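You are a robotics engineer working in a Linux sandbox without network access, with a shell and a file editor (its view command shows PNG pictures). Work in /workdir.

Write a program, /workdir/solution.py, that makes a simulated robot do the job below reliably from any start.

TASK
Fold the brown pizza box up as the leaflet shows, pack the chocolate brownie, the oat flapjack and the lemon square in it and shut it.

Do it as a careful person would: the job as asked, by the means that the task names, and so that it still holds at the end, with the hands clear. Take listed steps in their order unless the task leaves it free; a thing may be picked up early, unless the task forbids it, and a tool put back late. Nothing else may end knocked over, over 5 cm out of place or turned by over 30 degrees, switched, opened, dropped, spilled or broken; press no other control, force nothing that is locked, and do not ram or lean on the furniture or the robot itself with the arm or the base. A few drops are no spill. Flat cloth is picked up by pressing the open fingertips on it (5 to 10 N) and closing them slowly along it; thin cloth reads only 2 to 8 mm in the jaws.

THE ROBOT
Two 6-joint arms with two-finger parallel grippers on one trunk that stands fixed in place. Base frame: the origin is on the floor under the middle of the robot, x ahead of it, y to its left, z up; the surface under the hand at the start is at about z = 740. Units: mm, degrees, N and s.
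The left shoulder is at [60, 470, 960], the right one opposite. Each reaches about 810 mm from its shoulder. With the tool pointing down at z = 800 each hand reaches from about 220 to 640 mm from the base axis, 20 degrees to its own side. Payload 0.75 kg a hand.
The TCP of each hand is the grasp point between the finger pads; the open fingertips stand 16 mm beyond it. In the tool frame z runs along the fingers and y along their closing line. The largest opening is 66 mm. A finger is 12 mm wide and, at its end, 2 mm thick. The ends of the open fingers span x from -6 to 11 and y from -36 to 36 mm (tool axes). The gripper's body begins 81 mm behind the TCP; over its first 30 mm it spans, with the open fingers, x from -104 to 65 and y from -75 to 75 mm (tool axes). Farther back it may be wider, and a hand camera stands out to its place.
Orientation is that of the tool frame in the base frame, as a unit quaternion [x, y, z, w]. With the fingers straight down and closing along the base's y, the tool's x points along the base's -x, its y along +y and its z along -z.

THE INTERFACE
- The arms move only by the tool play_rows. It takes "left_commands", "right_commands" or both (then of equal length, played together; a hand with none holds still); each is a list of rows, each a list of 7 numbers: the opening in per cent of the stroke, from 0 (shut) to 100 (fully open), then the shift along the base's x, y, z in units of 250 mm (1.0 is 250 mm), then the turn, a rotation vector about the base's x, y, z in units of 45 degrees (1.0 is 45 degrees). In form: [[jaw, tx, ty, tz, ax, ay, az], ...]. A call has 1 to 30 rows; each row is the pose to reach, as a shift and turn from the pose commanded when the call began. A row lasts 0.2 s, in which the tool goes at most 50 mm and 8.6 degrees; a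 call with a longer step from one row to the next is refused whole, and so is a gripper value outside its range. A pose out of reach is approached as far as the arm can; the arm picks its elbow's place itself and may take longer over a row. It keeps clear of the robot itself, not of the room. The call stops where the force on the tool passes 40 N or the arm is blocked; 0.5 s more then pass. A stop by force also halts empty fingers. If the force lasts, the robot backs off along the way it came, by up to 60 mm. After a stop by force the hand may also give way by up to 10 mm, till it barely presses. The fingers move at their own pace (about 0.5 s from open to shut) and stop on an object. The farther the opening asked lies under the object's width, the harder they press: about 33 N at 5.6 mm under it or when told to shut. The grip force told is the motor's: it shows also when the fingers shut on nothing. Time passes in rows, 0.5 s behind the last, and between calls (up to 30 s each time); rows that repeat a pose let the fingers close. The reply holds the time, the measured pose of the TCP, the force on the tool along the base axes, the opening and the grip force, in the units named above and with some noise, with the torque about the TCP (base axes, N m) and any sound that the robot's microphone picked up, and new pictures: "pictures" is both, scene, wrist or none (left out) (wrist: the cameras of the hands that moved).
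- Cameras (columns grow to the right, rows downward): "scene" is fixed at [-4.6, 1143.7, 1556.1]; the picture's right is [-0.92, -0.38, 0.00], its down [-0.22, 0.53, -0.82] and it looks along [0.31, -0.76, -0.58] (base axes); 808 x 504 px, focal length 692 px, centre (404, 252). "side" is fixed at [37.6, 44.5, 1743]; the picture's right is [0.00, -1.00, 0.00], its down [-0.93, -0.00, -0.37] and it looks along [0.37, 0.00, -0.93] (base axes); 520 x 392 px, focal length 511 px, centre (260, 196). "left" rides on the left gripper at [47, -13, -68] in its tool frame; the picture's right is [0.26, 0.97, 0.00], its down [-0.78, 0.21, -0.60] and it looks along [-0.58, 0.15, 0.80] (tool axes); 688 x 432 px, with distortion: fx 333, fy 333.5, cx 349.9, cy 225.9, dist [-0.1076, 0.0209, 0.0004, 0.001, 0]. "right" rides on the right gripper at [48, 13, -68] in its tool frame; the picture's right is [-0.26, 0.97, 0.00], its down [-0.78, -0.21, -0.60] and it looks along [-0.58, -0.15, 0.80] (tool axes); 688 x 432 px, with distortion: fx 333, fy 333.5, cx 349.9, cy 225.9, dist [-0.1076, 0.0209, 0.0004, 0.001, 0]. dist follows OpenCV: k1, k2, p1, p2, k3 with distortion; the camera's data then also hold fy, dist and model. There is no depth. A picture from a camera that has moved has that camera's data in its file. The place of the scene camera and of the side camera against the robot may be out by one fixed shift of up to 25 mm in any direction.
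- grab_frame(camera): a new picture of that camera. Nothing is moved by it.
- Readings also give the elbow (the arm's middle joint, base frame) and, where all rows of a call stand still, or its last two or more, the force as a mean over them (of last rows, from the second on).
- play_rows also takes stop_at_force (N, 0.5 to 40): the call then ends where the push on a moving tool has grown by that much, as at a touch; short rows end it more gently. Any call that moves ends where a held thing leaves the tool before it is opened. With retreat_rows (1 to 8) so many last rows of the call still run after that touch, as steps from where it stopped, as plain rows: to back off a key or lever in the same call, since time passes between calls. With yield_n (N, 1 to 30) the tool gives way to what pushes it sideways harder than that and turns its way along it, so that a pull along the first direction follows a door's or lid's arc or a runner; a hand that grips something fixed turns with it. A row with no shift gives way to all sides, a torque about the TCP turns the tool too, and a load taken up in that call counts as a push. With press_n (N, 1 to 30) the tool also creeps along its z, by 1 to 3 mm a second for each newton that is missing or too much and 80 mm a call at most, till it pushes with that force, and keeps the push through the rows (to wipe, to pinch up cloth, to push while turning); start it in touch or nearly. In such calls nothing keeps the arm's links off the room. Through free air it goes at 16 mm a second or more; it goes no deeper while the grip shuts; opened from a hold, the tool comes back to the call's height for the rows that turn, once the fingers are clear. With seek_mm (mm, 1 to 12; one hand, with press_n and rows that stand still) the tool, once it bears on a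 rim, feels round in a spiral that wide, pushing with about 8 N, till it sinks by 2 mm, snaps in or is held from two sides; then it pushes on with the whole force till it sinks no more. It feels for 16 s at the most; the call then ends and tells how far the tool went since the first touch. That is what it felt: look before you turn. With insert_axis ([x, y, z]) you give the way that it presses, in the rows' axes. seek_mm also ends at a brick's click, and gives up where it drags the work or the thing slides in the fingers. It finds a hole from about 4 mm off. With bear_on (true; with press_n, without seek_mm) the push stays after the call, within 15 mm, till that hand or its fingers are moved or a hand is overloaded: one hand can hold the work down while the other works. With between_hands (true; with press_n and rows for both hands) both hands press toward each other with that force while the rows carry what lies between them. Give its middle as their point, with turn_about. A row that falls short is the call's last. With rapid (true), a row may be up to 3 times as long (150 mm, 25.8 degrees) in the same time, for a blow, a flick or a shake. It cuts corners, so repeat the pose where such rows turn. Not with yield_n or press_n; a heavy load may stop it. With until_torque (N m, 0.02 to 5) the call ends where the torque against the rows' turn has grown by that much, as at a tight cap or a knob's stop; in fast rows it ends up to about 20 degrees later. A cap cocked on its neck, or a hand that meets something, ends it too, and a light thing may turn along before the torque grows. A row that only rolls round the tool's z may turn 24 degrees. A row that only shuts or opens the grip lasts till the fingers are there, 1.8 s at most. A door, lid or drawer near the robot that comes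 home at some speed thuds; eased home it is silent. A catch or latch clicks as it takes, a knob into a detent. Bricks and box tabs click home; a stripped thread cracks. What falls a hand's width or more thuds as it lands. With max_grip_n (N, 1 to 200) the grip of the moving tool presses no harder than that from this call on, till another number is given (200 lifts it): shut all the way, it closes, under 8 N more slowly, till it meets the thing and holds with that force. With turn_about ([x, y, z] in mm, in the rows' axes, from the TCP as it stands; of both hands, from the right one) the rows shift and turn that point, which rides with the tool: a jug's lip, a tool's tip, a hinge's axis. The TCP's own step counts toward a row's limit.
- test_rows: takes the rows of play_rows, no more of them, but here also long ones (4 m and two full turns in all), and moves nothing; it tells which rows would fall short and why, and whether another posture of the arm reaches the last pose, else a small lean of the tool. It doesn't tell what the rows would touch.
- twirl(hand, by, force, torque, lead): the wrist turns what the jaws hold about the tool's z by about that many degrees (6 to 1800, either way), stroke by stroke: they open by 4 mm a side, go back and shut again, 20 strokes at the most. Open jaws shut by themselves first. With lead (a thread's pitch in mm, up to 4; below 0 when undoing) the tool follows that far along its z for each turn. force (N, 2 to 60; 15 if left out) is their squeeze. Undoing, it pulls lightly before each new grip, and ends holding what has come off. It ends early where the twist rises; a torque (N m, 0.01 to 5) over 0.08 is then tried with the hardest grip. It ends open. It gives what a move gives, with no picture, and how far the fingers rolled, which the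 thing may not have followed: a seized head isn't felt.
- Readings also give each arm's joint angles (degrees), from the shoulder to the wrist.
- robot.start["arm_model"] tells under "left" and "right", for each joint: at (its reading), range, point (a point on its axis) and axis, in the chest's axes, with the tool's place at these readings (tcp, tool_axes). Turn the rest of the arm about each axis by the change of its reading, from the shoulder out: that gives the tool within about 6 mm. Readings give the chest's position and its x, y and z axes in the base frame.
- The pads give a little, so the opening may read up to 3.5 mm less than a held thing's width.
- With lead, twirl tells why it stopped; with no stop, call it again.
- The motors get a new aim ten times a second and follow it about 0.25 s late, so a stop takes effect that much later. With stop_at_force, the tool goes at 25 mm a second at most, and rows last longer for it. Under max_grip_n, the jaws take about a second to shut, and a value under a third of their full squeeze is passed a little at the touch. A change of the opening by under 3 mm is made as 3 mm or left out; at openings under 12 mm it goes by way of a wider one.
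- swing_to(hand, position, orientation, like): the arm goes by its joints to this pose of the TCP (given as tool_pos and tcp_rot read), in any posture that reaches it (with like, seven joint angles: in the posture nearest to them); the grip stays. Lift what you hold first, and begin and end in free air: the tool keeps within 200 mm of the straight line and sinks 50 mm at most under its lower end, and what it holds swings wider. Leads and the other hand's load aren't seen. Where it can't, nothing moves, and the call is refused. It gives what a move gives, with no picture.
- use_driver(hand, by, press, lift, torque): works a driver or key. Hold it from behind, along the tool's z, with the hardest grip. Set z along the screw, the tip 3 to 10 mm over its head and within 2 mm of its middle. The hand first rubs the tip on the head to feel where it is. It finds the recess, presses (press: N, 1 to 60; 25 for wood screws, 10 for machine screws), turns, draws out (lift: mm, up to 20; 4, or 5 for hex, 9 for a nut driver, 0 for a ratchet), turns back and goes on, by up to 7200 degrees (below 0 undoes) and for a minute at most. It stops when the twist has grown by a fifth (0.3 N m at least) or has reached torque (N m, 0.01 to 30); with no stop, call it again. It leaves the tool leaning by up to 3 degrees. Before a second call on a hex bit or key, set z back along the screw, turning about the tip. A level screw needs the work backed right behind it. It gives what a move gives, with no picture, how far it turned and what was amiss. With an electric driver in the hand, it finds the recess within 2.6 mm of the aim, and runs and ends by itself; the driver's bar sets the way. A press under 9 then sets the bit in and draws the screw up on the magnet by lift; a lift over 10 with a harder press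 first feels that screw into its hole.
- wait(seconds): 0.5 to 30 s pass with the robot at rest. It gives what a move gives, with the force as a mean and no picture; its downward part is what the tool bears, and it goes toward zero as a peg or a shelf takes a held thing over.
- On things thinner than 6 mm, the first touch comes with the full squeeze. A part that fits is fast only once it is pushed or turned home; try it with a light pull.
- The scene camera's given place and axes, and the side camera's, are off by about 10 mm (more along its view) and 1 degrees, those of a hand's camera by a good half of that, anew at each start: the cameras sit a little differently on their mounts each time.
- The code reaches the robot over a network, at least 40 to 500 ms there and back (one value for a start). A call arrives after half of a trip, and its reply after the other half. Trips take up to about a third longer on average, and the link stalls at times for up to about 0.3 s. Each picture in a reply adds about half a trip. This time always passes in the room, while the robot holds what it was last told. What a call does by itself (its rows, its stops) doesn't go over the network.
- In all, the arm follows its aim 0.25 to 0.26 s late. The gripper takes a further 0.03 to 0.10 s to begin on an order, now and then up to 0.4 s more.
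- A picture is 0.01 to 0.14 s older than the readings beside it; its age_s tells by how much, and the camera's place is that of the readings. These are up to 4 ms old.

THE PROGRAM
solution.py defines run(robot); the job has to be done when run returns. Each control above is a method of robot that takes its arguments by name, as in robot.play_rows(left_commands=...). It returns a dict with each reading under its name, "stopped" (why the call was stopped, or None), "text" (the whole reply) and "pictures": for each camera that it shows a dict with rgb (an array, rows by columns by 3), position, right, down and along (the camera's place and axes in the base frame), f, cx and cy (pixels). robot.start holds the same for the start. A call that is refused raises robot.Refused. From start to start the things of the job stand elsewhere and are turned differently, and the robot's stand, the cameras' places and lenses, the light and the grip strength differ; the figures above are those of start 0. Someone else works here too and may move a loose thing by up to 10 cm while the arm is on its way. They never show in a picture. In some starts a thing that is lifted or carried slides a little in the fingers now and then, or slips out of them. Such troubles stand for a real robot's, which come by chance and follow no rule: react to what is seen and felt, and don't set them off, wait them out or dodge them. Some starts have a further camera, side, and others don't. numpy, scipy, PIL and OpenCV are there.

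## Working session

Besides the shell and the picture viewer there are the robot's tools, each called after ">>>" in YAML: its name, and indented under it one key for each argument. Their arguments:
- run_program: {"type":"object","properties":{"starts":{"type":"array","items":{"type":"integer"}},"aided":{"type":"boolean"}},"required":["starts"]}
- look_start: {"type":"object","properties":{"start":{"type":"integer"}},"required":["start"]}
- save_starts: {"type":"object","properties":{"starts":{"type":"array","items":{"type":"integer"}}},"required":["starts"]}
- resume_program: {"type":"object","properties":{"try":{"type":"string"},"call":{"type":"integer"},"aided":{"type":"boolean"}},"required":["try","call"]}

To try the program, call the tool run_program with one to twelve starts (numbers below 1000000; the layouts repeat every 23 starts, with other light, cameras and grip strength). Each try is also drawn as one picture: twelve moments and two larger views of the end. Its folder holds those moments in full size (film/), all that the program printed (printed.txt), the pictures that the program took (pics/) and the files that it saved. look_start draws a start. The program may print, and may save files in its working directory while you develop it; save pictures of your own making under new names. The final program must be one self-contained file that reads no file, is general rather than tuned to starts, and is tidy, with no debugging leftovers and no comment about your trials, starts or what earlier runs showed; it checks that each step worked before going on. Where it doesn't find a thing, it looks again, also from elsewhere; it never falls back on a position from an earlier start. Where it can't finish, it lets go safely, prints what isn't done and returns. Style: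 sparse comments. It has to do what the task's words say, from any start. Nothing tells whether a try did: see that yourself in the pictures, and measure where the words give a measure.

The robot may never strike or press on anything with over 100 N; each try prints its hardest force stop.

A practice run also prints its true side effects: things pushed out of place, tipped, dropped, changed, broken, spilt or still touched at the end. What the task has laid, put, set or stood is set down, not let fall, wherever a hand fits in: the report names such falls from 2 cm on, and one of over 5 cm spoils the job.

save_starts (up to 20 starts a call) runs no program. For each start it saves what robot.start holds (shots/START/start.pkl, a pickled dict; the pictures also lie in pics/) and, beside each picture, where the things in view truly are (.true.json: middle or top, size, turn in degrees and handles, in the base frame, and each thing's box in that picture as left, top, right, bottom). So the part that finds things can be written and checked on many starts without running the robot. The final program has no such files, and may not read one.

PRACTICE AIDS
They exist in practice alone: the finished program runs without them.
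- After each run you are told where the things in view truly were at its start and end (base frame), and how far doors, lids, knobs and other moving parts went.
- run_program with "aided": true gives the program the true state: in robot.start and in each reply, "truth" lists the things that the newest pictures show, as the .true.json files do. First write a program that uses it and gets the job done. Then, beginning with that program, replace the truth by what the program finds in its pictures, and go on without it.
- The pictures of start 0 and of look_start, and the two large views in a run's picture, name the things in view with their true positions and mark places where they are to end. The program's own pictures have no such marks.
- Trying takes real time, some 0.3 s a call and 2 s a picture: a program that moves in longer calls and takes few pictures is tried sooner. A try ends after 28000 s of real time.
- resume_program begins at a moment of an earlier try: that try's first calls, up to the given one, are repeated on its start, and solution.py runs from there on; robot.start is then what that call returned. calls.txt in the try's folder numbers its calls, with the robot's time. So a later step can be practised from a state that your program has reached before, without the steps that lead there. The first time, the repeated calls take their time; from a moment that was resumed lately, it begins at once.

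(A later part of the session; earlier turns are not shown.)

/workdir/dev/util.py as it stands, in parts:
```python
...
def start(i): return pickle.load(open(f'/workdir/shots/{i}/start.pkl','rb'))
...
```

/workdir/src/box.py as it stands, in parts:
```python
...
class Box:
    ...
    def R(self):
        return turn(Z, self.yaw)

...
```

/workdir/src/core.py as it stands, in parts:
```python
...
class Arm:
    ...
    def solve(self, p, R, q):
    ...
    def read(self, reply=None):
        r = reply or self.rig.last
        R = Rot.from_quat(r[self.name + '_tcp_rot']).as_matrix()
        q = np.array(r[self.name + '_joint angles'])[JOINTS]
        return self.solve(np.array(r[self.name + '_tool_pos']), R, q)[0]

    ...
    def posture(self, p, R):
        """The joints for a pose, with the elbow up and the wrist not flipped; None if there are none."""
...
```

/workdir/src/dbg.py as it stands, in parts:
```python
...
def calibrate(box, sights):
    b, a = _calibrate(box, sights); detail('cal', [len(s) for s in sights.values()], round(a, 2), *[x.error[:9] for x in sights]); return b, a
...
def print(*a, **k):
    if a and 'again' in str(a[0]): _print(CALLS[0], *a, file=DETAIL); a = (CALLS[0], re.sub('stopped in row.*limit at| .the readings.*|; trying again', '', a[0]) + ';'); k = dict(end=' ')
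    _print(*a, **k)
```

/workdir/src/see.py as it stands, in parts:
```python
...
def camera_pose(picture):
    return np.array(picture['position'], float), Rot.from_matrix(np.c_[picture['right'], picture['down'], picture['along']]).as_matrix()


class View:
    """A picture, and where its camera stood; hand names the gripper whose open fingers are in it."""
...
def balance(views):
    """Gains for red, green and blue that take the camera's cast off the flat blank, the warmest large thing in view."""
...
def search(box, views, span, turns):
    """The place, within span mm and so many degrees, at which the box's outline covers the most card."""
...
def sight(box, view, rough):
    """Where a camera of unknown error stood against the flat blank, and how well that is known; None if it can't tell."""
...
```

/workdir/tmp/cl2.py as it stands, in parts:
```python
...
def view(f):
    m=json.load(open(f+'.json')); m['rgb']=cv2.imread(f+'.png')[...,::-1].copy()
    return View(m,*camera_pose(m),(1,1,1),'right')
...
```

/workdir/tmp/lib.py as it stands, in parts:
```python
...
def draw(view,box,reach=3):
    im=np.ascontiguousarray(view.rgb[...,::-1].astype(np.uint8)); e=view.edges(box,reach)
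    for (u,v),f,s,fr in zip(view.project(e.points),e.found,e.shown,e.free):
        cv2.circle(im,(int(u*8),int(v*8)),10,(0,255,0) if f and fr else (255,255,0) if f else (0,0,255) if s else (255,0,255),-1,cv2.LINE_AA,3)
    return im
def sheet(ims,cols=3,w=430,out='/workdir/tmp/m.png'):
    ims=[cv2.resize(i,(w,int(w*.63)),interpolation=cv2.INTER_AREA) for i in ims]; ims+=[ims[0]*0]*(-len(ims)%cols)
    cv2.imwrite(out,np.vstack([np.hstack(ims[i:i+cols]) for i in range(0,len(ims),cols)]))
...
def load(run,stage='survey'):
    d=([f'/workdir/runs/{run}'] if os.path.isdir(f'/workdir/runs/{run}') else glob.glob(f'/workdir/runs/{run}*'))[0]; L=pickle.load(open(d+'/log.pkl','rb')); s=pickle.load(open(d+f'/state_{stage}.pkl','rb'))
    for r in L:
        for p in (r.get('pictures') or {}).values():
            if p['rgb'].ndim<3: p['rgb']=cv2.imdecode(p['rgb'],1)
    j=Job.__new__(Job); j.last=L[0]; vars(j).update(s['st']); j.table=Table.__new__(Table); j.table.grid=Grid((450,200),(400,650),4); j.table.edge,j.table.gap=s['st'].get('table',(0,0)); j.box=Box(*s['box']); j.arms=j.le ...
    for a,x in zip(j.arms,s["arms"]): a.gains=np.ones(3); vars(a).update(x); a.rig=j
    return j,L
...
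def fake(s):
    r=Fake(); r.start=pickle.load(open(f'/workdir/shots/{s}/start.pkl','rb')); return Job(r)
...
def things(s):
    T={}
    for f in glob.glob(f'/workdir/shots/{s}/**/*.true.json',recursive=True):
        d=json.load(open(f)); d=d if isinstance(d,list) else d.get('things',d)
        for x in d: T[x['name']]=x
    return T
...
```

```bash
cd /workdir && sed -n '835,945p' runs/118_start231/calls.txt | cut -c1-200; ls runs/118_start231/pics | tail -70 | grep png; ls runs/118_start231/film; cat tmp/lib.py
```

```text
835 2242.8 s play_rows
836 2244.2 s play_rows
837 2245.6 s play_rows
838 2246.9 s play_rows
839 2248.6 s play_rows
840 2249.7 s play_rows
841 2250.9 s play_rows
842 2252.4 s play_rows
843 2254.0 s play_rows
844 2255.5 s play_rows
845 2256.9 s play_rows
846 2258.2 s play_rows
847 2260.2 s play_rows
848 2261.7 s play_rows
849 2263.1 s play_rows
850 2265.2 s play_rows
851 2266.4 s play_rows
852 2267.5 s play_rows
853 2268.7 s play_rows
854 2269.8 s play_rows
855 2270.9 s play_rows
856 2296.7 s wait
857 2298.8 s play_rows
858 2301.2 s play_rows
859 2302.9 s play_rows
860 2306.5 s play_rows
861 2308.6 s play_rows
862 2309.8 s play_rows
863 2311.5 s play_rows
864 2316.1 s play_rows
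865 2317.8 s play_rows
866 2318.8 s play_rows
867 2321.9 s play_rows
868 2322.8 s play_rows
869 2343.4 s play_rows
870 2344.4 s play_rows
871 2369.3 s grab_frame
872 2369.7 s grab_frame
873 2373.0 s play_rows
874 2373.9 s play_rows
875 2378.4 s play_rows
876 2379.4 s play_rows
877 2399.4 s play_rows
878 2400.4 s play_rows
879 2416.7 s play_rows
880 2417.7 s play_rows
881 2435.4 s play_rows
882 2436.4 s play_rows
883 2452.1 s play_rows
884 2453.0 s play_rows
885 2471.2 s play_rows
886 2473.1 s play_rows
887 2475.2 s play_rows
888 2482.0 s play_rows
889 2483.8 s play_rows
890 2485.1 s play_rows
891 2487.1 s play_rows
892 2489.3 s play_rows
893 2490.3 s play_rows
894 2493.2 s play_rows
895 2494.1 s play_rows
896 2499.7 s play_rows
897 2500.6 s play_rows
898 2502.0 s grab_frame
899 2502.3 s grab_frame
900 2505.7 s play_rows
901 2506.6 s play_rows
902 2511.1 s play_rows
903 2512.1 s play_rows
904 2516.4 s play_rows
905 2517.4 s play_rows
906 2518.7 s grab_frame
907 2519.1 s grab_frame
908 2522.6 s play_rows
909 2523.5 s play_rows
910 2528.4 s play_rows
911 2529.4 s play_rows
912 2532.9 s play_rows
913 2533.9 s play_rows
914 2535.2 s grab_frame
915 2535.6 s grab_frame
916 2538.9 s play_rows
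917 2540.1 s play_rows
918 2543.2 s play_rows
919 2544.2 s play_rows
920 2547.1 s play_rows
921 2548.0 s play_rows
922 2553.6 s play_rows
923 2554.5 s play_rows
924 2555.9 s grab_frame
925 2556.3 s grab_frame
926 2559.8 s play_rows
927 2560.8 s play_rows
928 2565.3 s play_rows
929 2566.2 s play_rows
930 2569.8 s play_rows
931 2570.7 s play_rows
932 2572.1 s grab_frame
933 2572.5 s grab_frame
934 2575.5 s play_rows
935 2576.5 s play_rows
936 2580.2 s play_rows
937 2581.1 s play_rows
938 2586.0 s play_rows
939 2587.0 s play_rows
940 2588.3 s grab_frame
941 2588.7 s grab_frame
942 2593.1 s play_rows
943 2594.2 s play_rows
932_left.png
934_left.png
936_left.png
937_scene.png
938_side.png
940_left.png
942_left.png
944_left.png
946_left.png
948_left.png
950_left.png
959_left.png
961_left.png
964_left.png
965_scene.png
966_side.png
968_left.png
970_left.png
972_left.png
973_scene.png
974_side.png
976_left.png
978_left.png
980_left.png
981_scene.png
982_side.png
986_left.png
988_left.png
990_left.png
991_scene.png
992_side.png
994_left.png
996_left.png
998_left.png
999_scene.png
00_0s.png
01_74s.png
02_124s.png
03_314s.png
04_529s.png
05_923s.png
06_1139s.png
07_1557s.png
08_1922s.png
09_2502s.png
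10_2556s.png
11_2594s.png
import sys,pickle,time,glob,os; sys.path.insert(0,'/workdir/dev')
for f in('core','box','see','act','cake','job'):
    if os.path.exists(f'/workdir/src/{f}.py'): exec(compile(open(f'/workdir/src/{f}.py').read(),f,'exec'))
import util
np.set_printoptions(suppress=True,precision=2,linewidth=200)
def draw(view,box,reach=3):
    im=np.ascontiguousarray(view.rgb[...,::-1].astype(np.uint8)); e=view.edges(box,reach)
    for (u,v),f,s,fr in zip(view.project(e.points),e.found,e.shown,e.free):
        cv2.circle(im,(int(u*8),int(v*8)),10,(0,255,0) if f and fr else (255,255,0) if f else (0,0,255) if s else (255,0,255),-1,cv2.LINE_AA,3)
    return im
def sheet(ims,cols=3,w=430,out='/workdir/tmp/m.png'):
    ims=[cv2.resize(i,(w,int(w*.63)),interpolation=cv2.INTER_AREA) for i in ims]; ims+=[ims[0]*0]*(-len(ims)%cols)
    cv2.imwrite(out,np.vstack([np.hstack(ims[i:i+cols]) for i in range(0,len(ims),cols)]))
class Fake: pass
def load(run,stage='survey'):
    d=([f'/workdir/runs/{run}'] if os.path.isdir(f'/workdir/runs/{run}') else glob.glob(f'/workdir/runs/{run}*'))[0]; L=pickle.load(open(d+'/log.pkl','rb')); s=pickle.load(open(d+f'/state_{stage}.pkl','rb'))
    for r in L:
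        for p in (r.get('pictures') or {}).values():
            if p['rgb'].ndim<3: p['rgb']=cv2.imdecode(p['rgb'],1)
    j=Job.__new__(Job); j.last=L[0]; vars(j).update(s['st']); j.table=Table.__new__(Table); j.table.grid=Grid((450,200),(400,650),4); j.table.edge,j.table.gap=s['st'].get('table',(0,0)); j.box=Box(*s['box']); j.arms=j.left,j.right=Arm.__new__(Arm),Arm.__new__(Arm)
    for a,x in zip(j.arms,s["arms"]): a.gains=np.ones(3); vars(a).update(x); a.rig=j
    return j,L
LAY=[(359,222,-12),(517,308,-8),(450,213,-1),(434,145,12),(476,266,30),(446,151,-17),(495,248,20),(518,336,-17),(377,170,-36),(468,246,-13),(382,184,-19),(459,170,35),(505,173,-2),(450,52,17),(393,93,12),(392,124,0),(361,100,-25),(465,60,-6),(453,99,31),(477,100,9),(355,76,-19),(489,234,-3),(308,284,18)]
EDGE=[206,318,270,273,314,308,298,218,209,279,193,266,209,310,257,254,234,266,321,308,199,260,154]
def fake(s):
    r=Fake(); r.start=pickle.load(open(f'/workdir/shots/{s}/start.pkl','rb')); return Job(r)
import json
def things(s):
    T={}
    for f in glob.glob(f'/workdir/shots/{s}/**/*.true.json',recursive=True):
        d=json.load(open(f)); d=d if isinstance(d,list) else d.get('things',d)
        for x in d: T[x['name']]=x
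    return T
def world(s):
    j=fake(s); T=things(s)
    j.cakes={n:Cake(n,vec(*T[n]['centre'][:2],748),T[n]['yaw']) for n in CAKES}
    f=j.cakes['oat flapjack']; t=j.table=Table.__new__(Table); t.grid=g=Grid((450,200),(400,650),4); t.edge=EDGE[s]
    board=f.p+np.array([(a*55,b*125,0) for a in(-1,1) for b in(-1,1)])@turn(Z,f.yaw+4).T
    free=1-cv2.dilate(g.cover([board]),np.ones((3,3))); free[(g.points[...,0]>630)&(g.points[...,1]>20)&(g.points[...,1]<450)]=0
    t.gap=4*(cv2.distanceTransform(free,cv2.DIST_L2,5)-cv2.distanceTransform(1-free,cv2.DIST_L2,5))
    j.box=Box(*LAY[s]); return j
DONE={**dict.fromkeys(PANELS,90.0),'base':0,'left tab':0,'right tab':0,'back':41,'lid':0,'flap':55}
```

```bash
cd /workdir && python3 -c "
exec(open('tmp/lib.py').read())
d='runs/118_start231/pics/'
fs=sorted(glob.glob(d+'*.png'),key=lambda f:int(os.path.basename(f).split('_')[0]))
fs=[f for f in fs if 870<=int(os.path.basename(f).split('_')[0])<=974]
print([os.path.basename(f) for f in fs])
ims=[]
for f in fs[-24:]:
    im=cv2.imread(f); cv2.putText(im,os.path.basename(f),(10,40),0,1.2,(0,0,255),2); ims.append(im)
sheet(ims,cols=4,w=420)
"
```

```text
['875_left.png', '877_left.png', '880_left.png', '882_left.png', '932_left.png', '934_left.png', '936_left.png', '937_scene.png', '938_side.png', '940_left.png', '942_left.png', '944_left.png', '946_left.png', '948_left.png', '950_left.png', '959_left.png', '961_left.png', '964_left.png', '965_scene.png', '966_side.png', '968_left.png', '970_left.png', '972_left.png', '973_scene.png', '974_side.png']
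```

View /workdir/tmp/m.png

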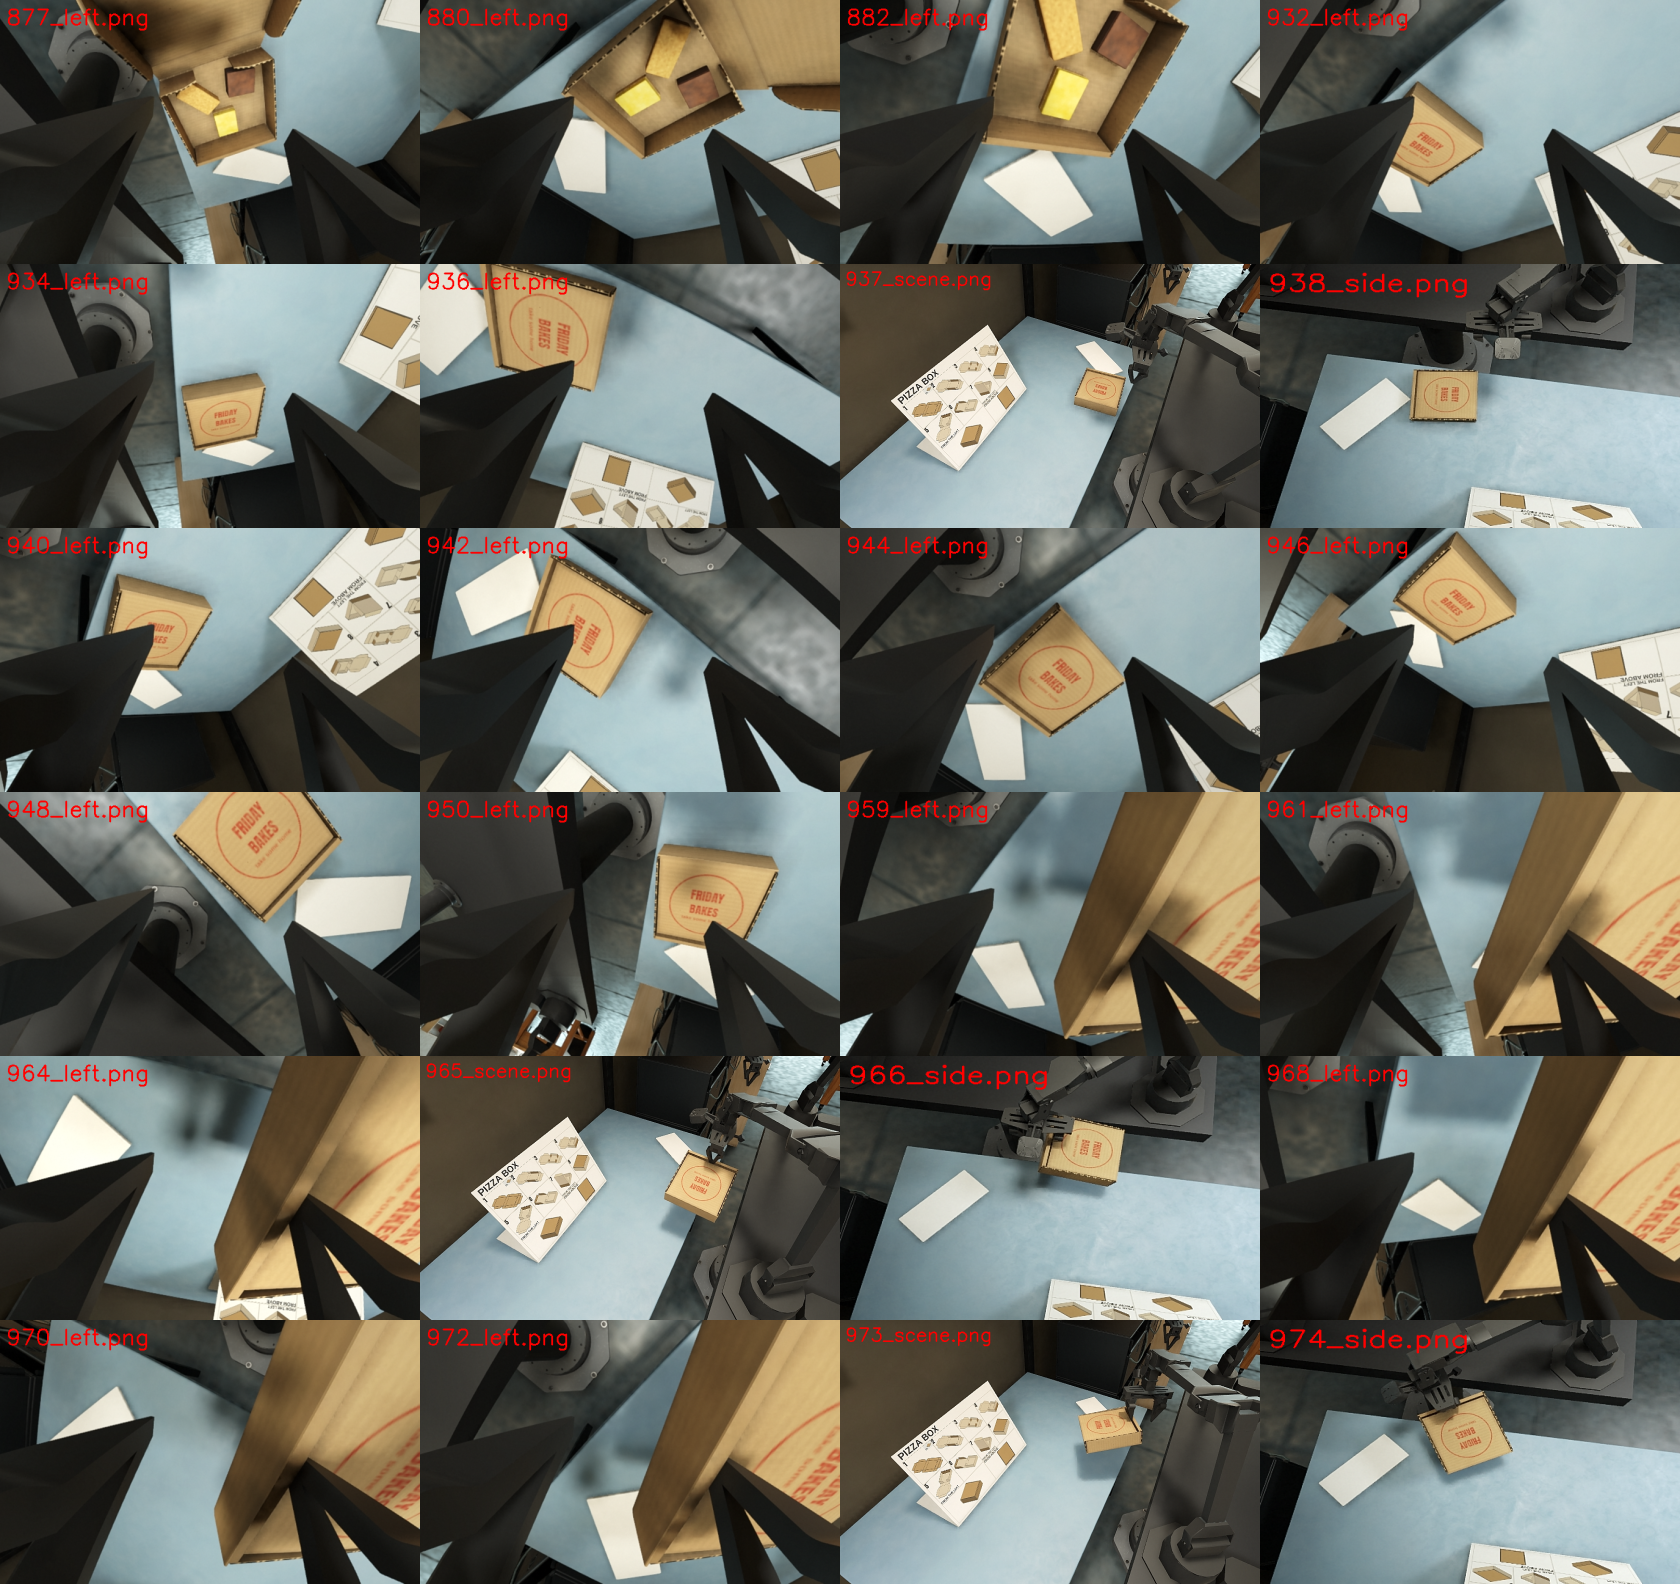

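```bash
cd /workdir && ls runs/118_start234/pics | sort -n | head -12; cat runs/118_start234/printed.txt; cat runs/118_start234/pics/$(ls runs/118_start234/pics | sort -n | grep scene.json | head -1); python3 -c "
exec(open('tmp/lib.py').read())
d='runs/118_start234/pics/'
fs=sorted(glob.glob(d+'*.png'),key=lambda f:int(os.path.basename(f).split('_')[0]))
print(len(fs))
ims=[]
for f in fs[:20]:
    im=cv2.imread(f); cv2.putText(im,os.path.basename(f),(10,40),0,1.2,(0,0,255),2); ims.append(im)
sheet(ims,cols=4,w=420)
"
```

```text
000_left.json
000_left.png
000_right.json
000_right.png
000_scene.json
000_scene.png
000_side.json
000_side.png
006_scene.json
006_scene.png
007_side.json
007_side.png
the blank is not seen well enough; trying again
the blank is not seen well enough; trying again
the blank is not seen well enough; trying again
the blank is not seen well enough; trying again
Stopped: the blank is not seen well enough. Not done: finding the blank, the side walls, the ears, the front wall, the wall top, the inner wall and its tabs, the lid's wings and flap, the back wall, packing the cakes, shutting the lid.
{"position": [56.9, -719.2, 1731.9], "right": [0.8613, -0.5081, 0.0], "down": [-0.4116, -0.6977, -0.5863], "along": [0.2979, 0.505, -0.8101], "f": 456.0, "cx": 404.0, "cy": 252.0, "age_s": 0.078}484
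```

View /workdir/tmp/m.png

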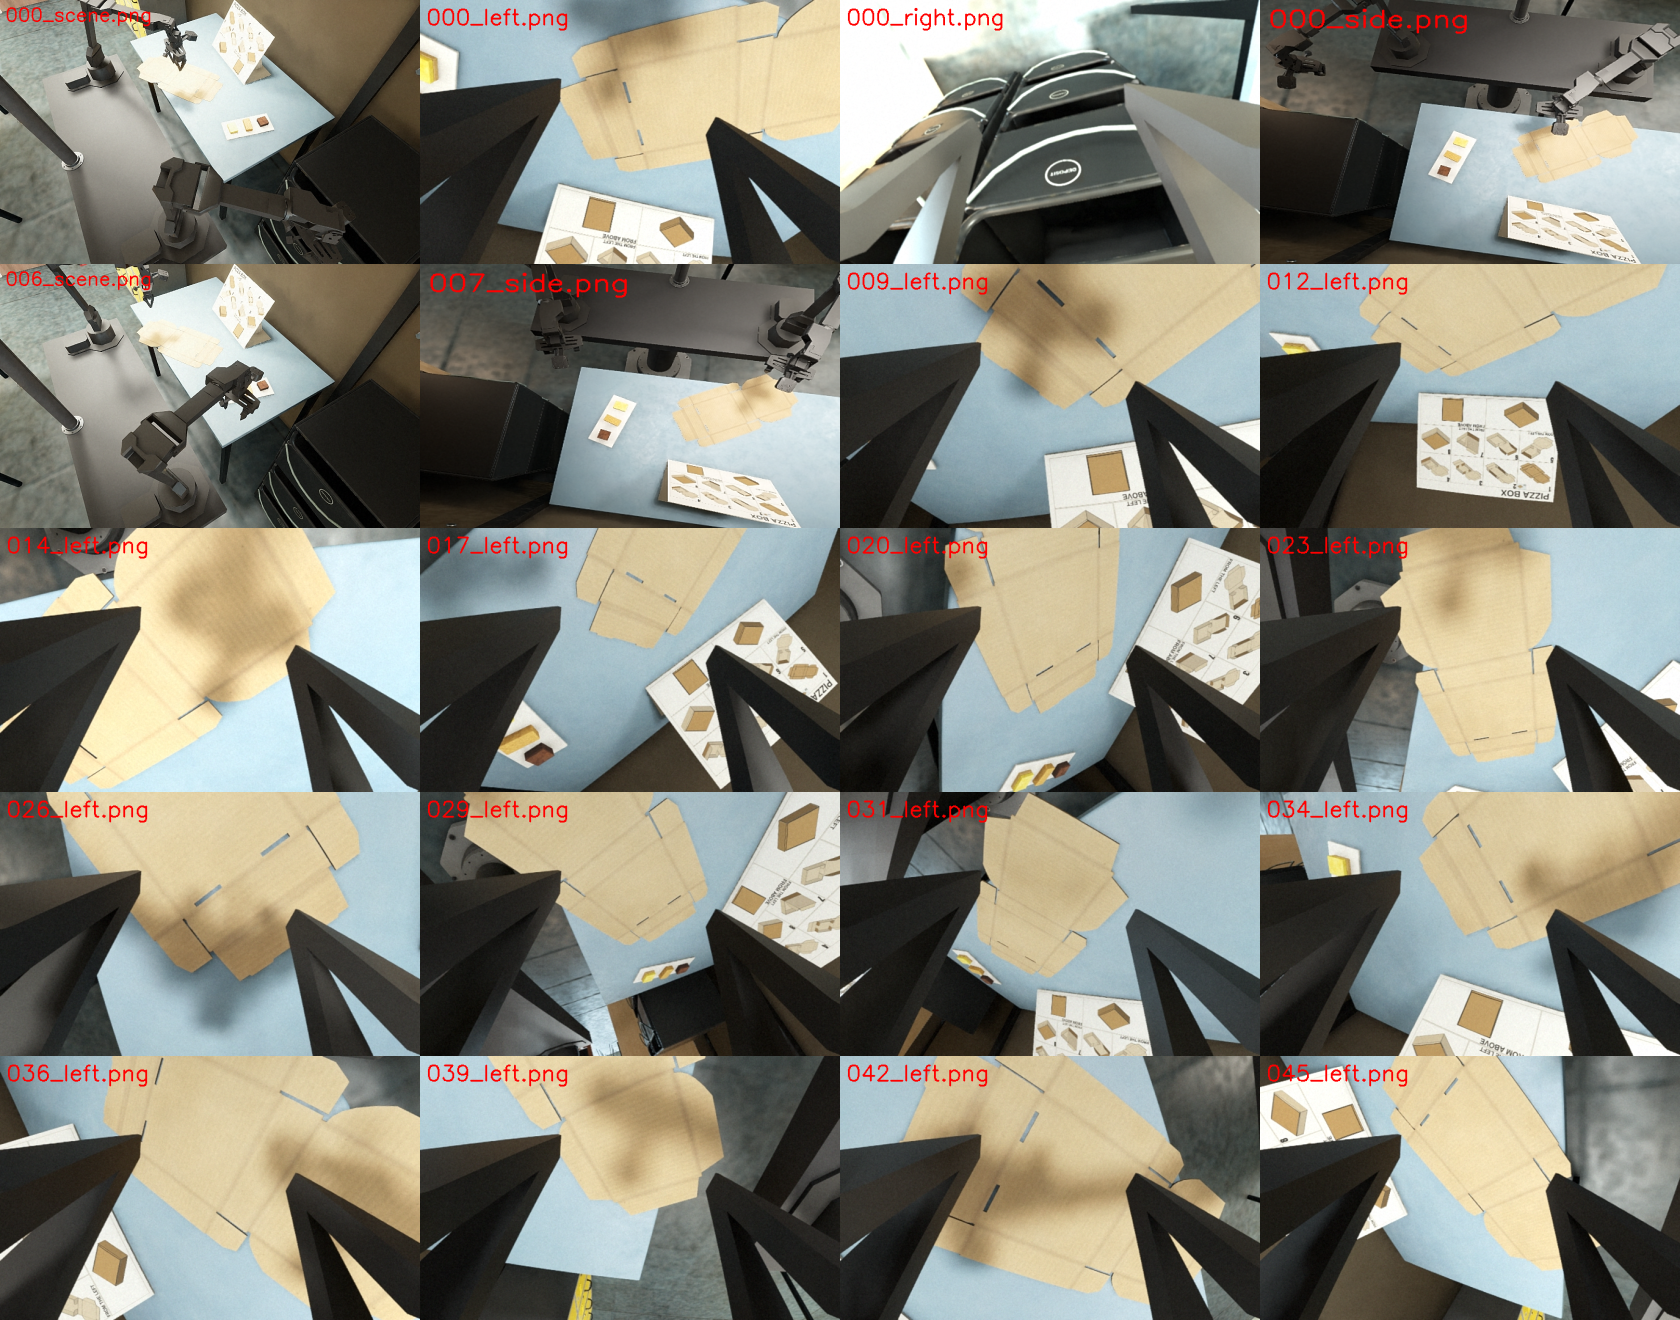

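>>> save_starts:
  starts: [234,231]

```text
shots/234: start.pkl, pics/000_scene.true.json, pics/000_right.true.json, pics/000_left.true.json, pics/000_side.true.json
shots/231: start.pkl, pics/000_scene.true.json, pics/000_right.true.json, pics/000_left.true.json, pics/000_side.true.json
```

```bash
cd /workdir && cat > tmp/off.py <<'E'
exec(open('/workdir/tmp/lib.py').read())
def pics(run):
    d=glob.glob(f'/workdir/runs/{run}*')[0]+'/pics/'
    out=[]
    for f in sorted(glob.glob(d+'*.png'),key=lambda f:int(os.path.basename(f).split('_')[0])):
        n,cam=os.path.basename(f)[:-4].split('_'); out.append((int(n),cam,f))
    return out
def picture(f):
    m=json.load(open(f[:-4]+'.json')); m['rgb']=cv2.imread(f)[...,::-1].copy(); return m
def shot(arm,f):
    m=picture(f); eye,axes=camera_pose(m); R=axes@arm.mount[1].T; p=eye-R@arm.mount[0]
    q=arm.posture(p,R)
    if q is None: q=arm.solve(p,R,arm.q0)[0]
    return q,m
E
cat > tmp/a234.py <<'E'
exec(open('/workdir/tmp/off.py').read())
j=fake(234); P=pics('118_start234'); print({k:(v['centre'],v.get('yaw')) for k,v in things(234).items() if 'box' in k})
fx=[picture(f) for n,c,f in P if n in(6,7)]
g=[balance([View(m,*camera_pose(m))]) for m in fx]; print(g)
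V=[View(m,*camera_pose(m),k) for m,k in zip(fx,g)]
for vs in (V,V[:1],V[1:]):
    b=search(Box(430,190,0),vs,260,90); print(b.x,b.y,b.yaw)
b=search(Box(430,190,0),V,260,90)
W=[(n,c,f) for n,c,f in P if n>7]; k=[i for i,(n,c,f) in enumerate(W) if c=='scene'][0]; W=W[:k]
shots={a:[shot(a,f) for n,c,f in W if c==a.name] for a in j.arms}; print([len(s) for s in shots.values()])
for arm in shots:
    arm.error, arm.gains = np.zeros(15), np.ones(3)
    arm.gains = balance(arm.view(s) for s in shots[arm]); print(arm.gains)
box=b
for rough in (True, False, True, False):
    sights = {arm: [(s[0], *seen) for s in shots[arm] for seen in [sight(box, arm.view(s), rough)] if seen] for arm in shots}
    print([len(s) for s in sights.values()])
    if not any(sights.values()): break
    box, agreed = calibrate(box, sights); print(box.x,box.y,box.yaw,agreed)
sheet([draw(a.view(s),box) for a in shots for s in shots[a]],cols=5,w=340)
E
time python3 tmp/a234.py
```

```text
Traceback (most recent call last):
  File "/workdir/tmp/a234.py", line 2, in <module>
    j=fake(234); P=pics('118_start234'); print({k:(v['centre'],v.get('yaw')) for k,v in things(234).items() if 'box' in k})
                                                   ~^^^^^^^^^^
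KeyError: 'centre'

real	0m0.677s
user	0m0.774s
sys	0m0.066s
```

View /workdir/tmp/m.png

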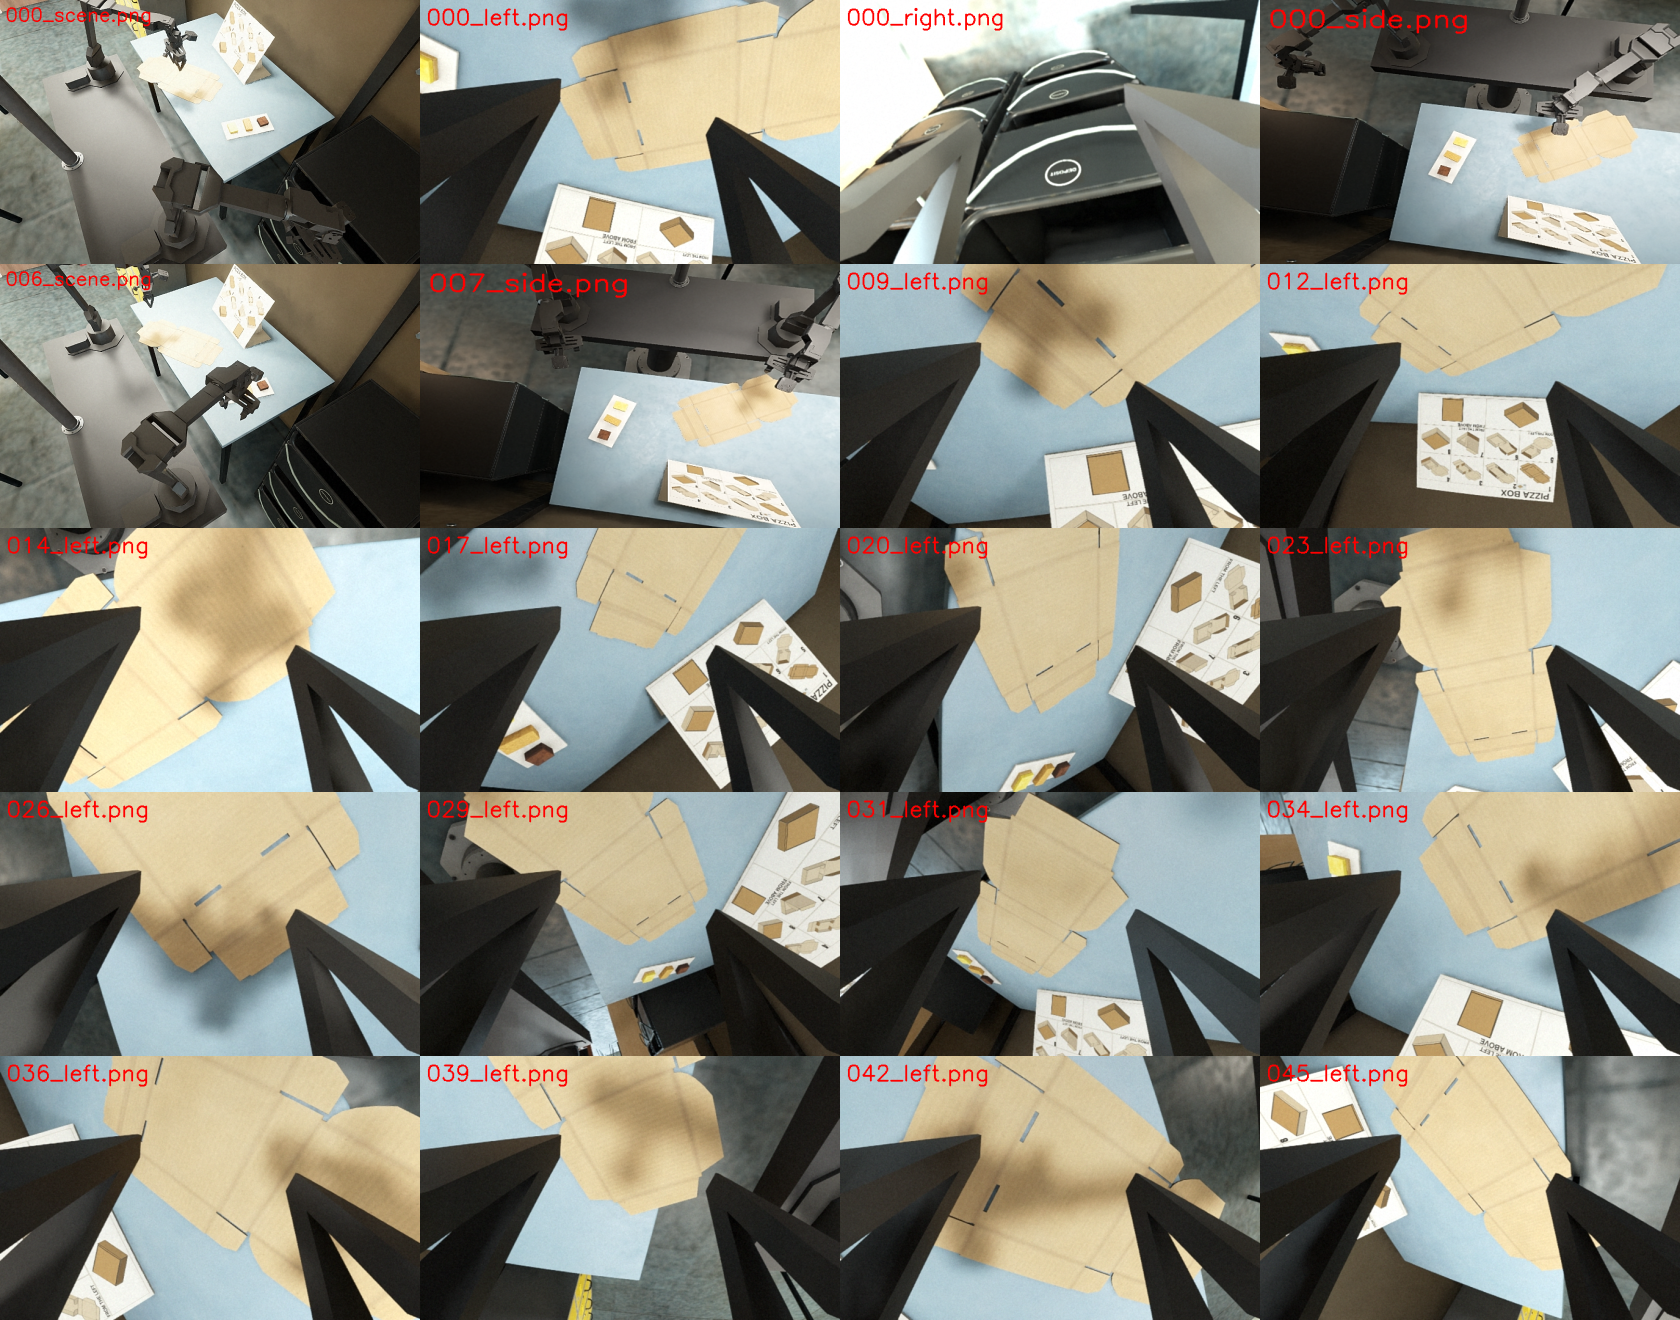

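```bash
cd /workdir && sed -i "s/; print({k:(v\['centre'\].*$/; print(LAY[4])/" tmp/a234.py && time python3 tmp/a234.py
```

```text
(476, 266, 30)
[array([1.11, 1.  , 0.86]), array([1.04, 1.  , 0.92])]
478 254 30
494 298 27
478 254 30
[15, 15]
[1.04 1.   0.94]
[1.13 1.   0.76]
[15, 0]
483.6510823946327 268.257063217981 29.807713321357806 1.0
[15, 0]
483.64493615812063 268.1057741289802 29.79090043356684 1.0
[15, 0]
483.7590691586338 268.3681357423655 29.824794852489624 1.0
[15, 0]
483.6305067913584 268.0748032511927 29.786292432720668 1.0
real	0m45.247s
user	0m43.685s
sys	0m0.930s
```

View /workdir/tmp/m.png

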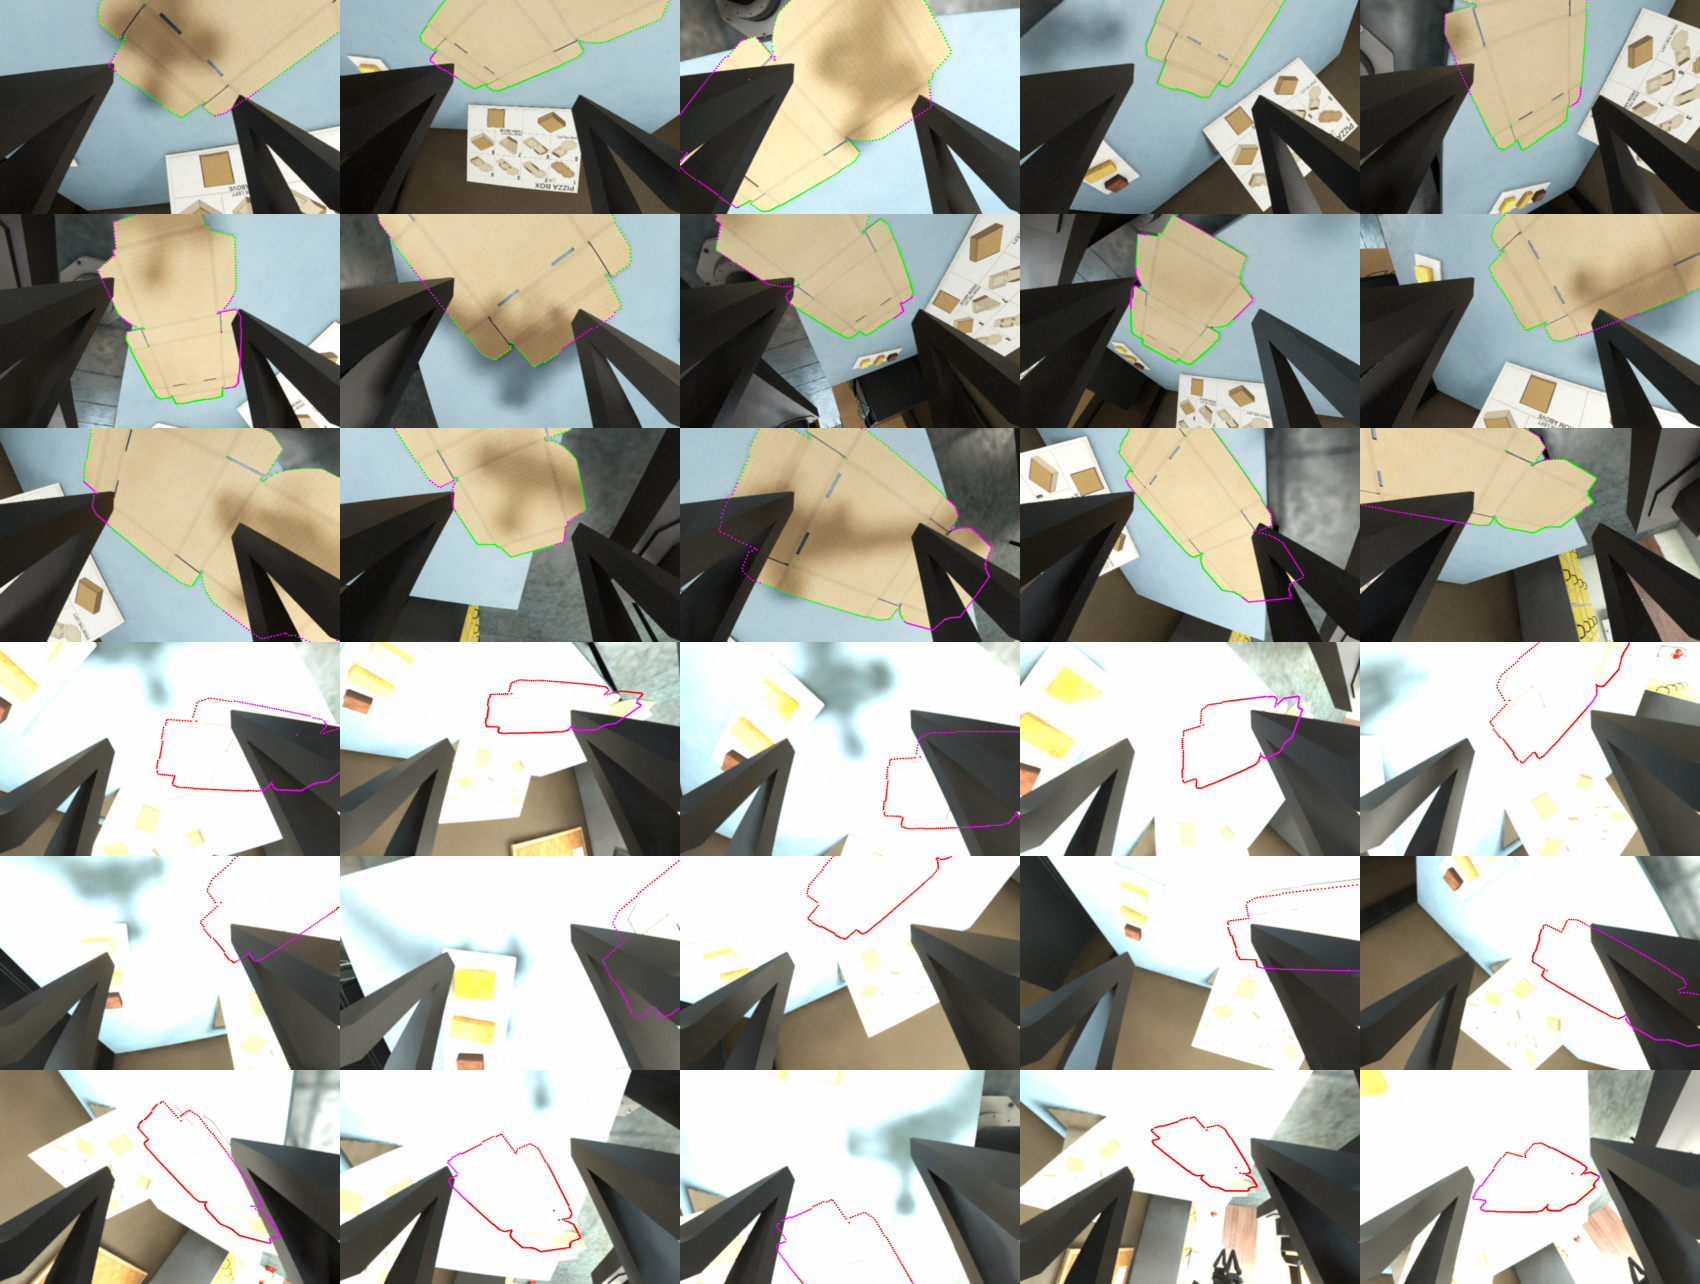

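```bash
cd /workdir && cat > tmp/expo.py <<'E'
exec(open('/workdir/tmp/off.py').read())
import re
for d in sorted(glob.glob('runs/11[1-8]_start*')):
    if not glob.glob(d+'/pics/*_right.png'): continue
    P=pics(d[5:]); out=[]
    for cam in('left','right'):
        F=[f for n,c,f in P if c==cam][:16]
        I=[cv2.imread(f) for f in F]
        if len(I)<3: continue
        out.append(f"{cam} first mean {I[0].mean():4.0f} sat {(I[0].min(2)>250).mean():.2f} | survey mean {np.mean([i.mean() for i in I[1:]]):4.0f} p90 {np.mean([np.percentile(i[...,1],80) for i in I[1:]]):4.0f} sat {np.mean([(i.min(2)>250).mean() for i in I[1:]]):.2f}")
    s=int(re.search(r'start(\d+)',d)[1]); print(d[5:],s%23,*out,sep='  ')
E
python3 tmp/expo.py
```

```text
111_start100  8  left first mean  153 sat 0.09 | survey mean  135 p90  219 sat 0.03  right first mean   84 sat 0.00 | survey mean  114 p90  191 sat 0.00
111_start101  9  left first mean  122 sat 0.00 | survey mean  114 p90  183 sat 0.00  right first mean   75 sat 0.00 | survey mean   84 p90  141 sat 0.00
111_start102  10  left first mean  107 sat 0.00 | survey mean  109 p90  179 sat 0.00  right first mean   77 sat 0.00 | survey mean  114 p90  186 sat 0.00
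111_start103  11  left first mean  144 sat 0.00 | survey mean  137 p90  219 sat 0.02  right first mean  113 sat 0.00 | survey mean  137 p90  208 sat 0.01
111_start104  12  left first mean  141 sat 0.00 | survey mean  137 p90  207 sat 0.00  right first mean   85 sat 0.00 | survey mean  127 p90  203 sat 0.00
111_start105  13  left first mean  127 sat 0.00 | survey mean  103 p90  184 sat 0.00  right first mean   83 sat 0.00 | survey mean  117 p90  195 sat 0.00
112_start106  14  left first mean  116 sat 0.00 | survey mean  112 p90  183 sat 0.00  right first mean   92 sat 0.00 | survey mean  122 p90  195 sat 0.00
112_start107  15  left first mean  138 sat 0.00 | survey mean  126 p90  201 sat 0.00  right first mean  101 sat 0.00 | survey mean  135 p90  210 sat 0.00
112_start108  16  left first mean  126 sat 0.00 | survey mean  118 p90  192 sat 0.00  right first mean   95 sat 0.02 | survey mean  127 p90  207 sat 0.00
112_start109  17  left first mean  133 sat 0.00 | survey mean  115 p90  187 sat 0.00  right first mean  115 sat 0.04 | survey mean  139 p90  232 sat 0.04
112_start110  18  left first mean  127 sat 0.00 | survey mean  113 p90  186 sat 0.00  right first mean   64 sat 0.00 | survey mean   98 p90  160 sat 0.00
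112_start111  19  left first mean  101 sat 0.00 | survey mean  102 p90  175 sat 0.00  right first mean   81 sat 0.00 | survey mean  111 p90  183 sat 0.00
113_start112  20  left first mean  118 sat 0.00 | survey mean  115 p90  191 sat 0.00  right first mean   77 sat 0.00 | survey mean  114 p90  188 sat 0.00
113_start113  21  left first mean  124 sat 0.00 | survey mean  110 p90  176 sat 0.00  right first mean   95 sat 0.00 | survey mean  113 p90  187 sat 0.00
113_start114  22  left first mean  111 sat 0.00 | survey mean  106 p90  172 sat 0.00  right first mean  108 sat 0.00 | survey mean  126 p90  203 sat 0.01
113_start115  0  left first mean  121 sat 0.00 | survey mean  121 p90  189 sat 0.00  right first mean   87 sat 0.00 | survey mean  118 p90  194 sat 0.00
113_start116  1  left first mean  132 sat 0.00 | survey mean  132 p90  209 sat 0.01  right first mean   87 sat 0.00 | survey mean  107 p90  184 sat 0.00
113_start117  2  left first mean  118 sat 0.00 | survey mean  119 p90  202 sat 0.00  right first mean   69 sat 0.00 | survey mean  115 p90  196 sat 0.00
114_start118  3  left first mean  107 sat 0.00 | survey mean  109 p90  179 sat 0.00  right first mean   74 sat 0.00 | survey mean  108 p90  177 sat 0.00
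114_start119  4  left first mean  143 sat 0.00 | survey mean  128 p90  209 sat 0.00  right first mean   92 sat 0.00 | survey mean  113 p90  185 sat 0.00
114_start120  5  left first mean  117 sat 0.00 | survey mean  120 p90  199 sat 0.00  right first mean   94 sat 0.00 | survey mean  117 p90  196 sat 0.00
114_start121  6  left first mean  124 sat 0.00 | survey mean  109 p90  181 sat 0.00  right first mean   91 sat 0.00 | survey mean  127 p90  213 sat 0.04
114_start122  7  left first mean  136 sat 0.00 | survey mean  123 p90  186 sat 0.00  right first mean   81 sat 0.00 | survey mean  105 p90  169 sat 0.00
115_start120  5
116_start118  3  left first mean  107 sat 0.00 | survey mean  109 p90  179 sat 0.00  right first mean   74 sat 0.00 | survey mean  108 p90  177 sat 0.00
116_start120  5  left first mean  117 sat 0.00 | survey mean  120 p90  199 sat 0.00  right first mean   94 sat 0.00 | survey mean  117 p90  196 sat 0.00
116_start124  9  left first mean  118 sat 0.00 | survey mean  118 p90  183 sat 0.00  right first mean  105 sat 0.00 | survey mean  120 p90  200 sat 0.00
116_start125  10  left first mean  118 sat 0.00 | survey mean  113 p90  183 sat 0.00  right first mean   89 sat 0.00 | survey mean  118 p90  192 sat 0.00
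116_start126  11  left first mean  110 sat 0.00 | survey mean  101 p90  162 sat 0.00  right first mean  113 sat 0.01 | survey mean  138 p90  217 sat 0.02
116_start130  15  left first mean  141 sat 0.00 | survey mean  126 p90  205 sat 0.00  right first mean  119 sat 0.01 | survey mean  146 p90  225 sat 0.01
117_start120  5
118_start230  0  left first mean  132 sat 0.00 | survey mean  125 p90  200 sat 0.00  right first mean   90 sat 0.02 | survey mean  126 p90  208 sat 0.00
118_start231  1  left first mean  126 sat 0.00 | survey mean  129 p90  201 sat 0.00  right first mean   93 sat 0.00 | survey mean  115 p90  196 sat 0.01
118_start232  2  left first mean  150 sat 0.02 | survey mean  133 p90  205 sat 0.01  right first mean  125 sat 0.03 | survey mean  143 p90  230 sat 0.06
118_start233  3  left first mean  136 sat 0.00 | survey mean  116 p90  194 sat 0.00  right first mean   75 sat 0.00 | survey mean  114 p90  188 sat 0.00
118_start234  4  left first mean  148 sat 0.02 | survey mean  130 p90  206 sat 0.00  right first mean  137 sat 0.17 | survey mean  183 p90  255 sat 0.48
118_start235  5  left first mean  102 sat 0.00 | survey mean  113 p90  190 sat 0.00  right first mean  109 sat 0.01 | survey mean  122 p90  203 sat 0.01
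```

```bash
cd /workdir && python3 -c "
exec(open('tmp/off.py').read())
ims=[]
for s in range(23):
    im=cv2.imread(f'shots/{s}/pics/000_right.png'); cv2.putText(im,str(s),(10,60),0,2,(0,0,255),4); ims.append(im)
for f in ['shots/27/pics/000_right.png','runs/114_start119/pics/000_right.png','runs/118_start234/pics/000_right.png']:
    im=cv2.imread(f); cv2.putText(im,f.split('/')[1],(10,60),0,2,(0,0,255),4); ims.append(im)
F=[f for n,c,f in pics('118_start234') if c=='right']; G=[f for n,c,f in pics('114_start119') if c=='right']
for f in F[1],F[-1],G[1],G[15]:
    im=cv2.imread(f); cv2.putText(im,f.split('/')[3]+f[-14:],(10,60),0,1.4,(0,0,255),4); ims.append(im)
sheet(ims,cols=6,w=280)
"
```

```text
(no output)
```

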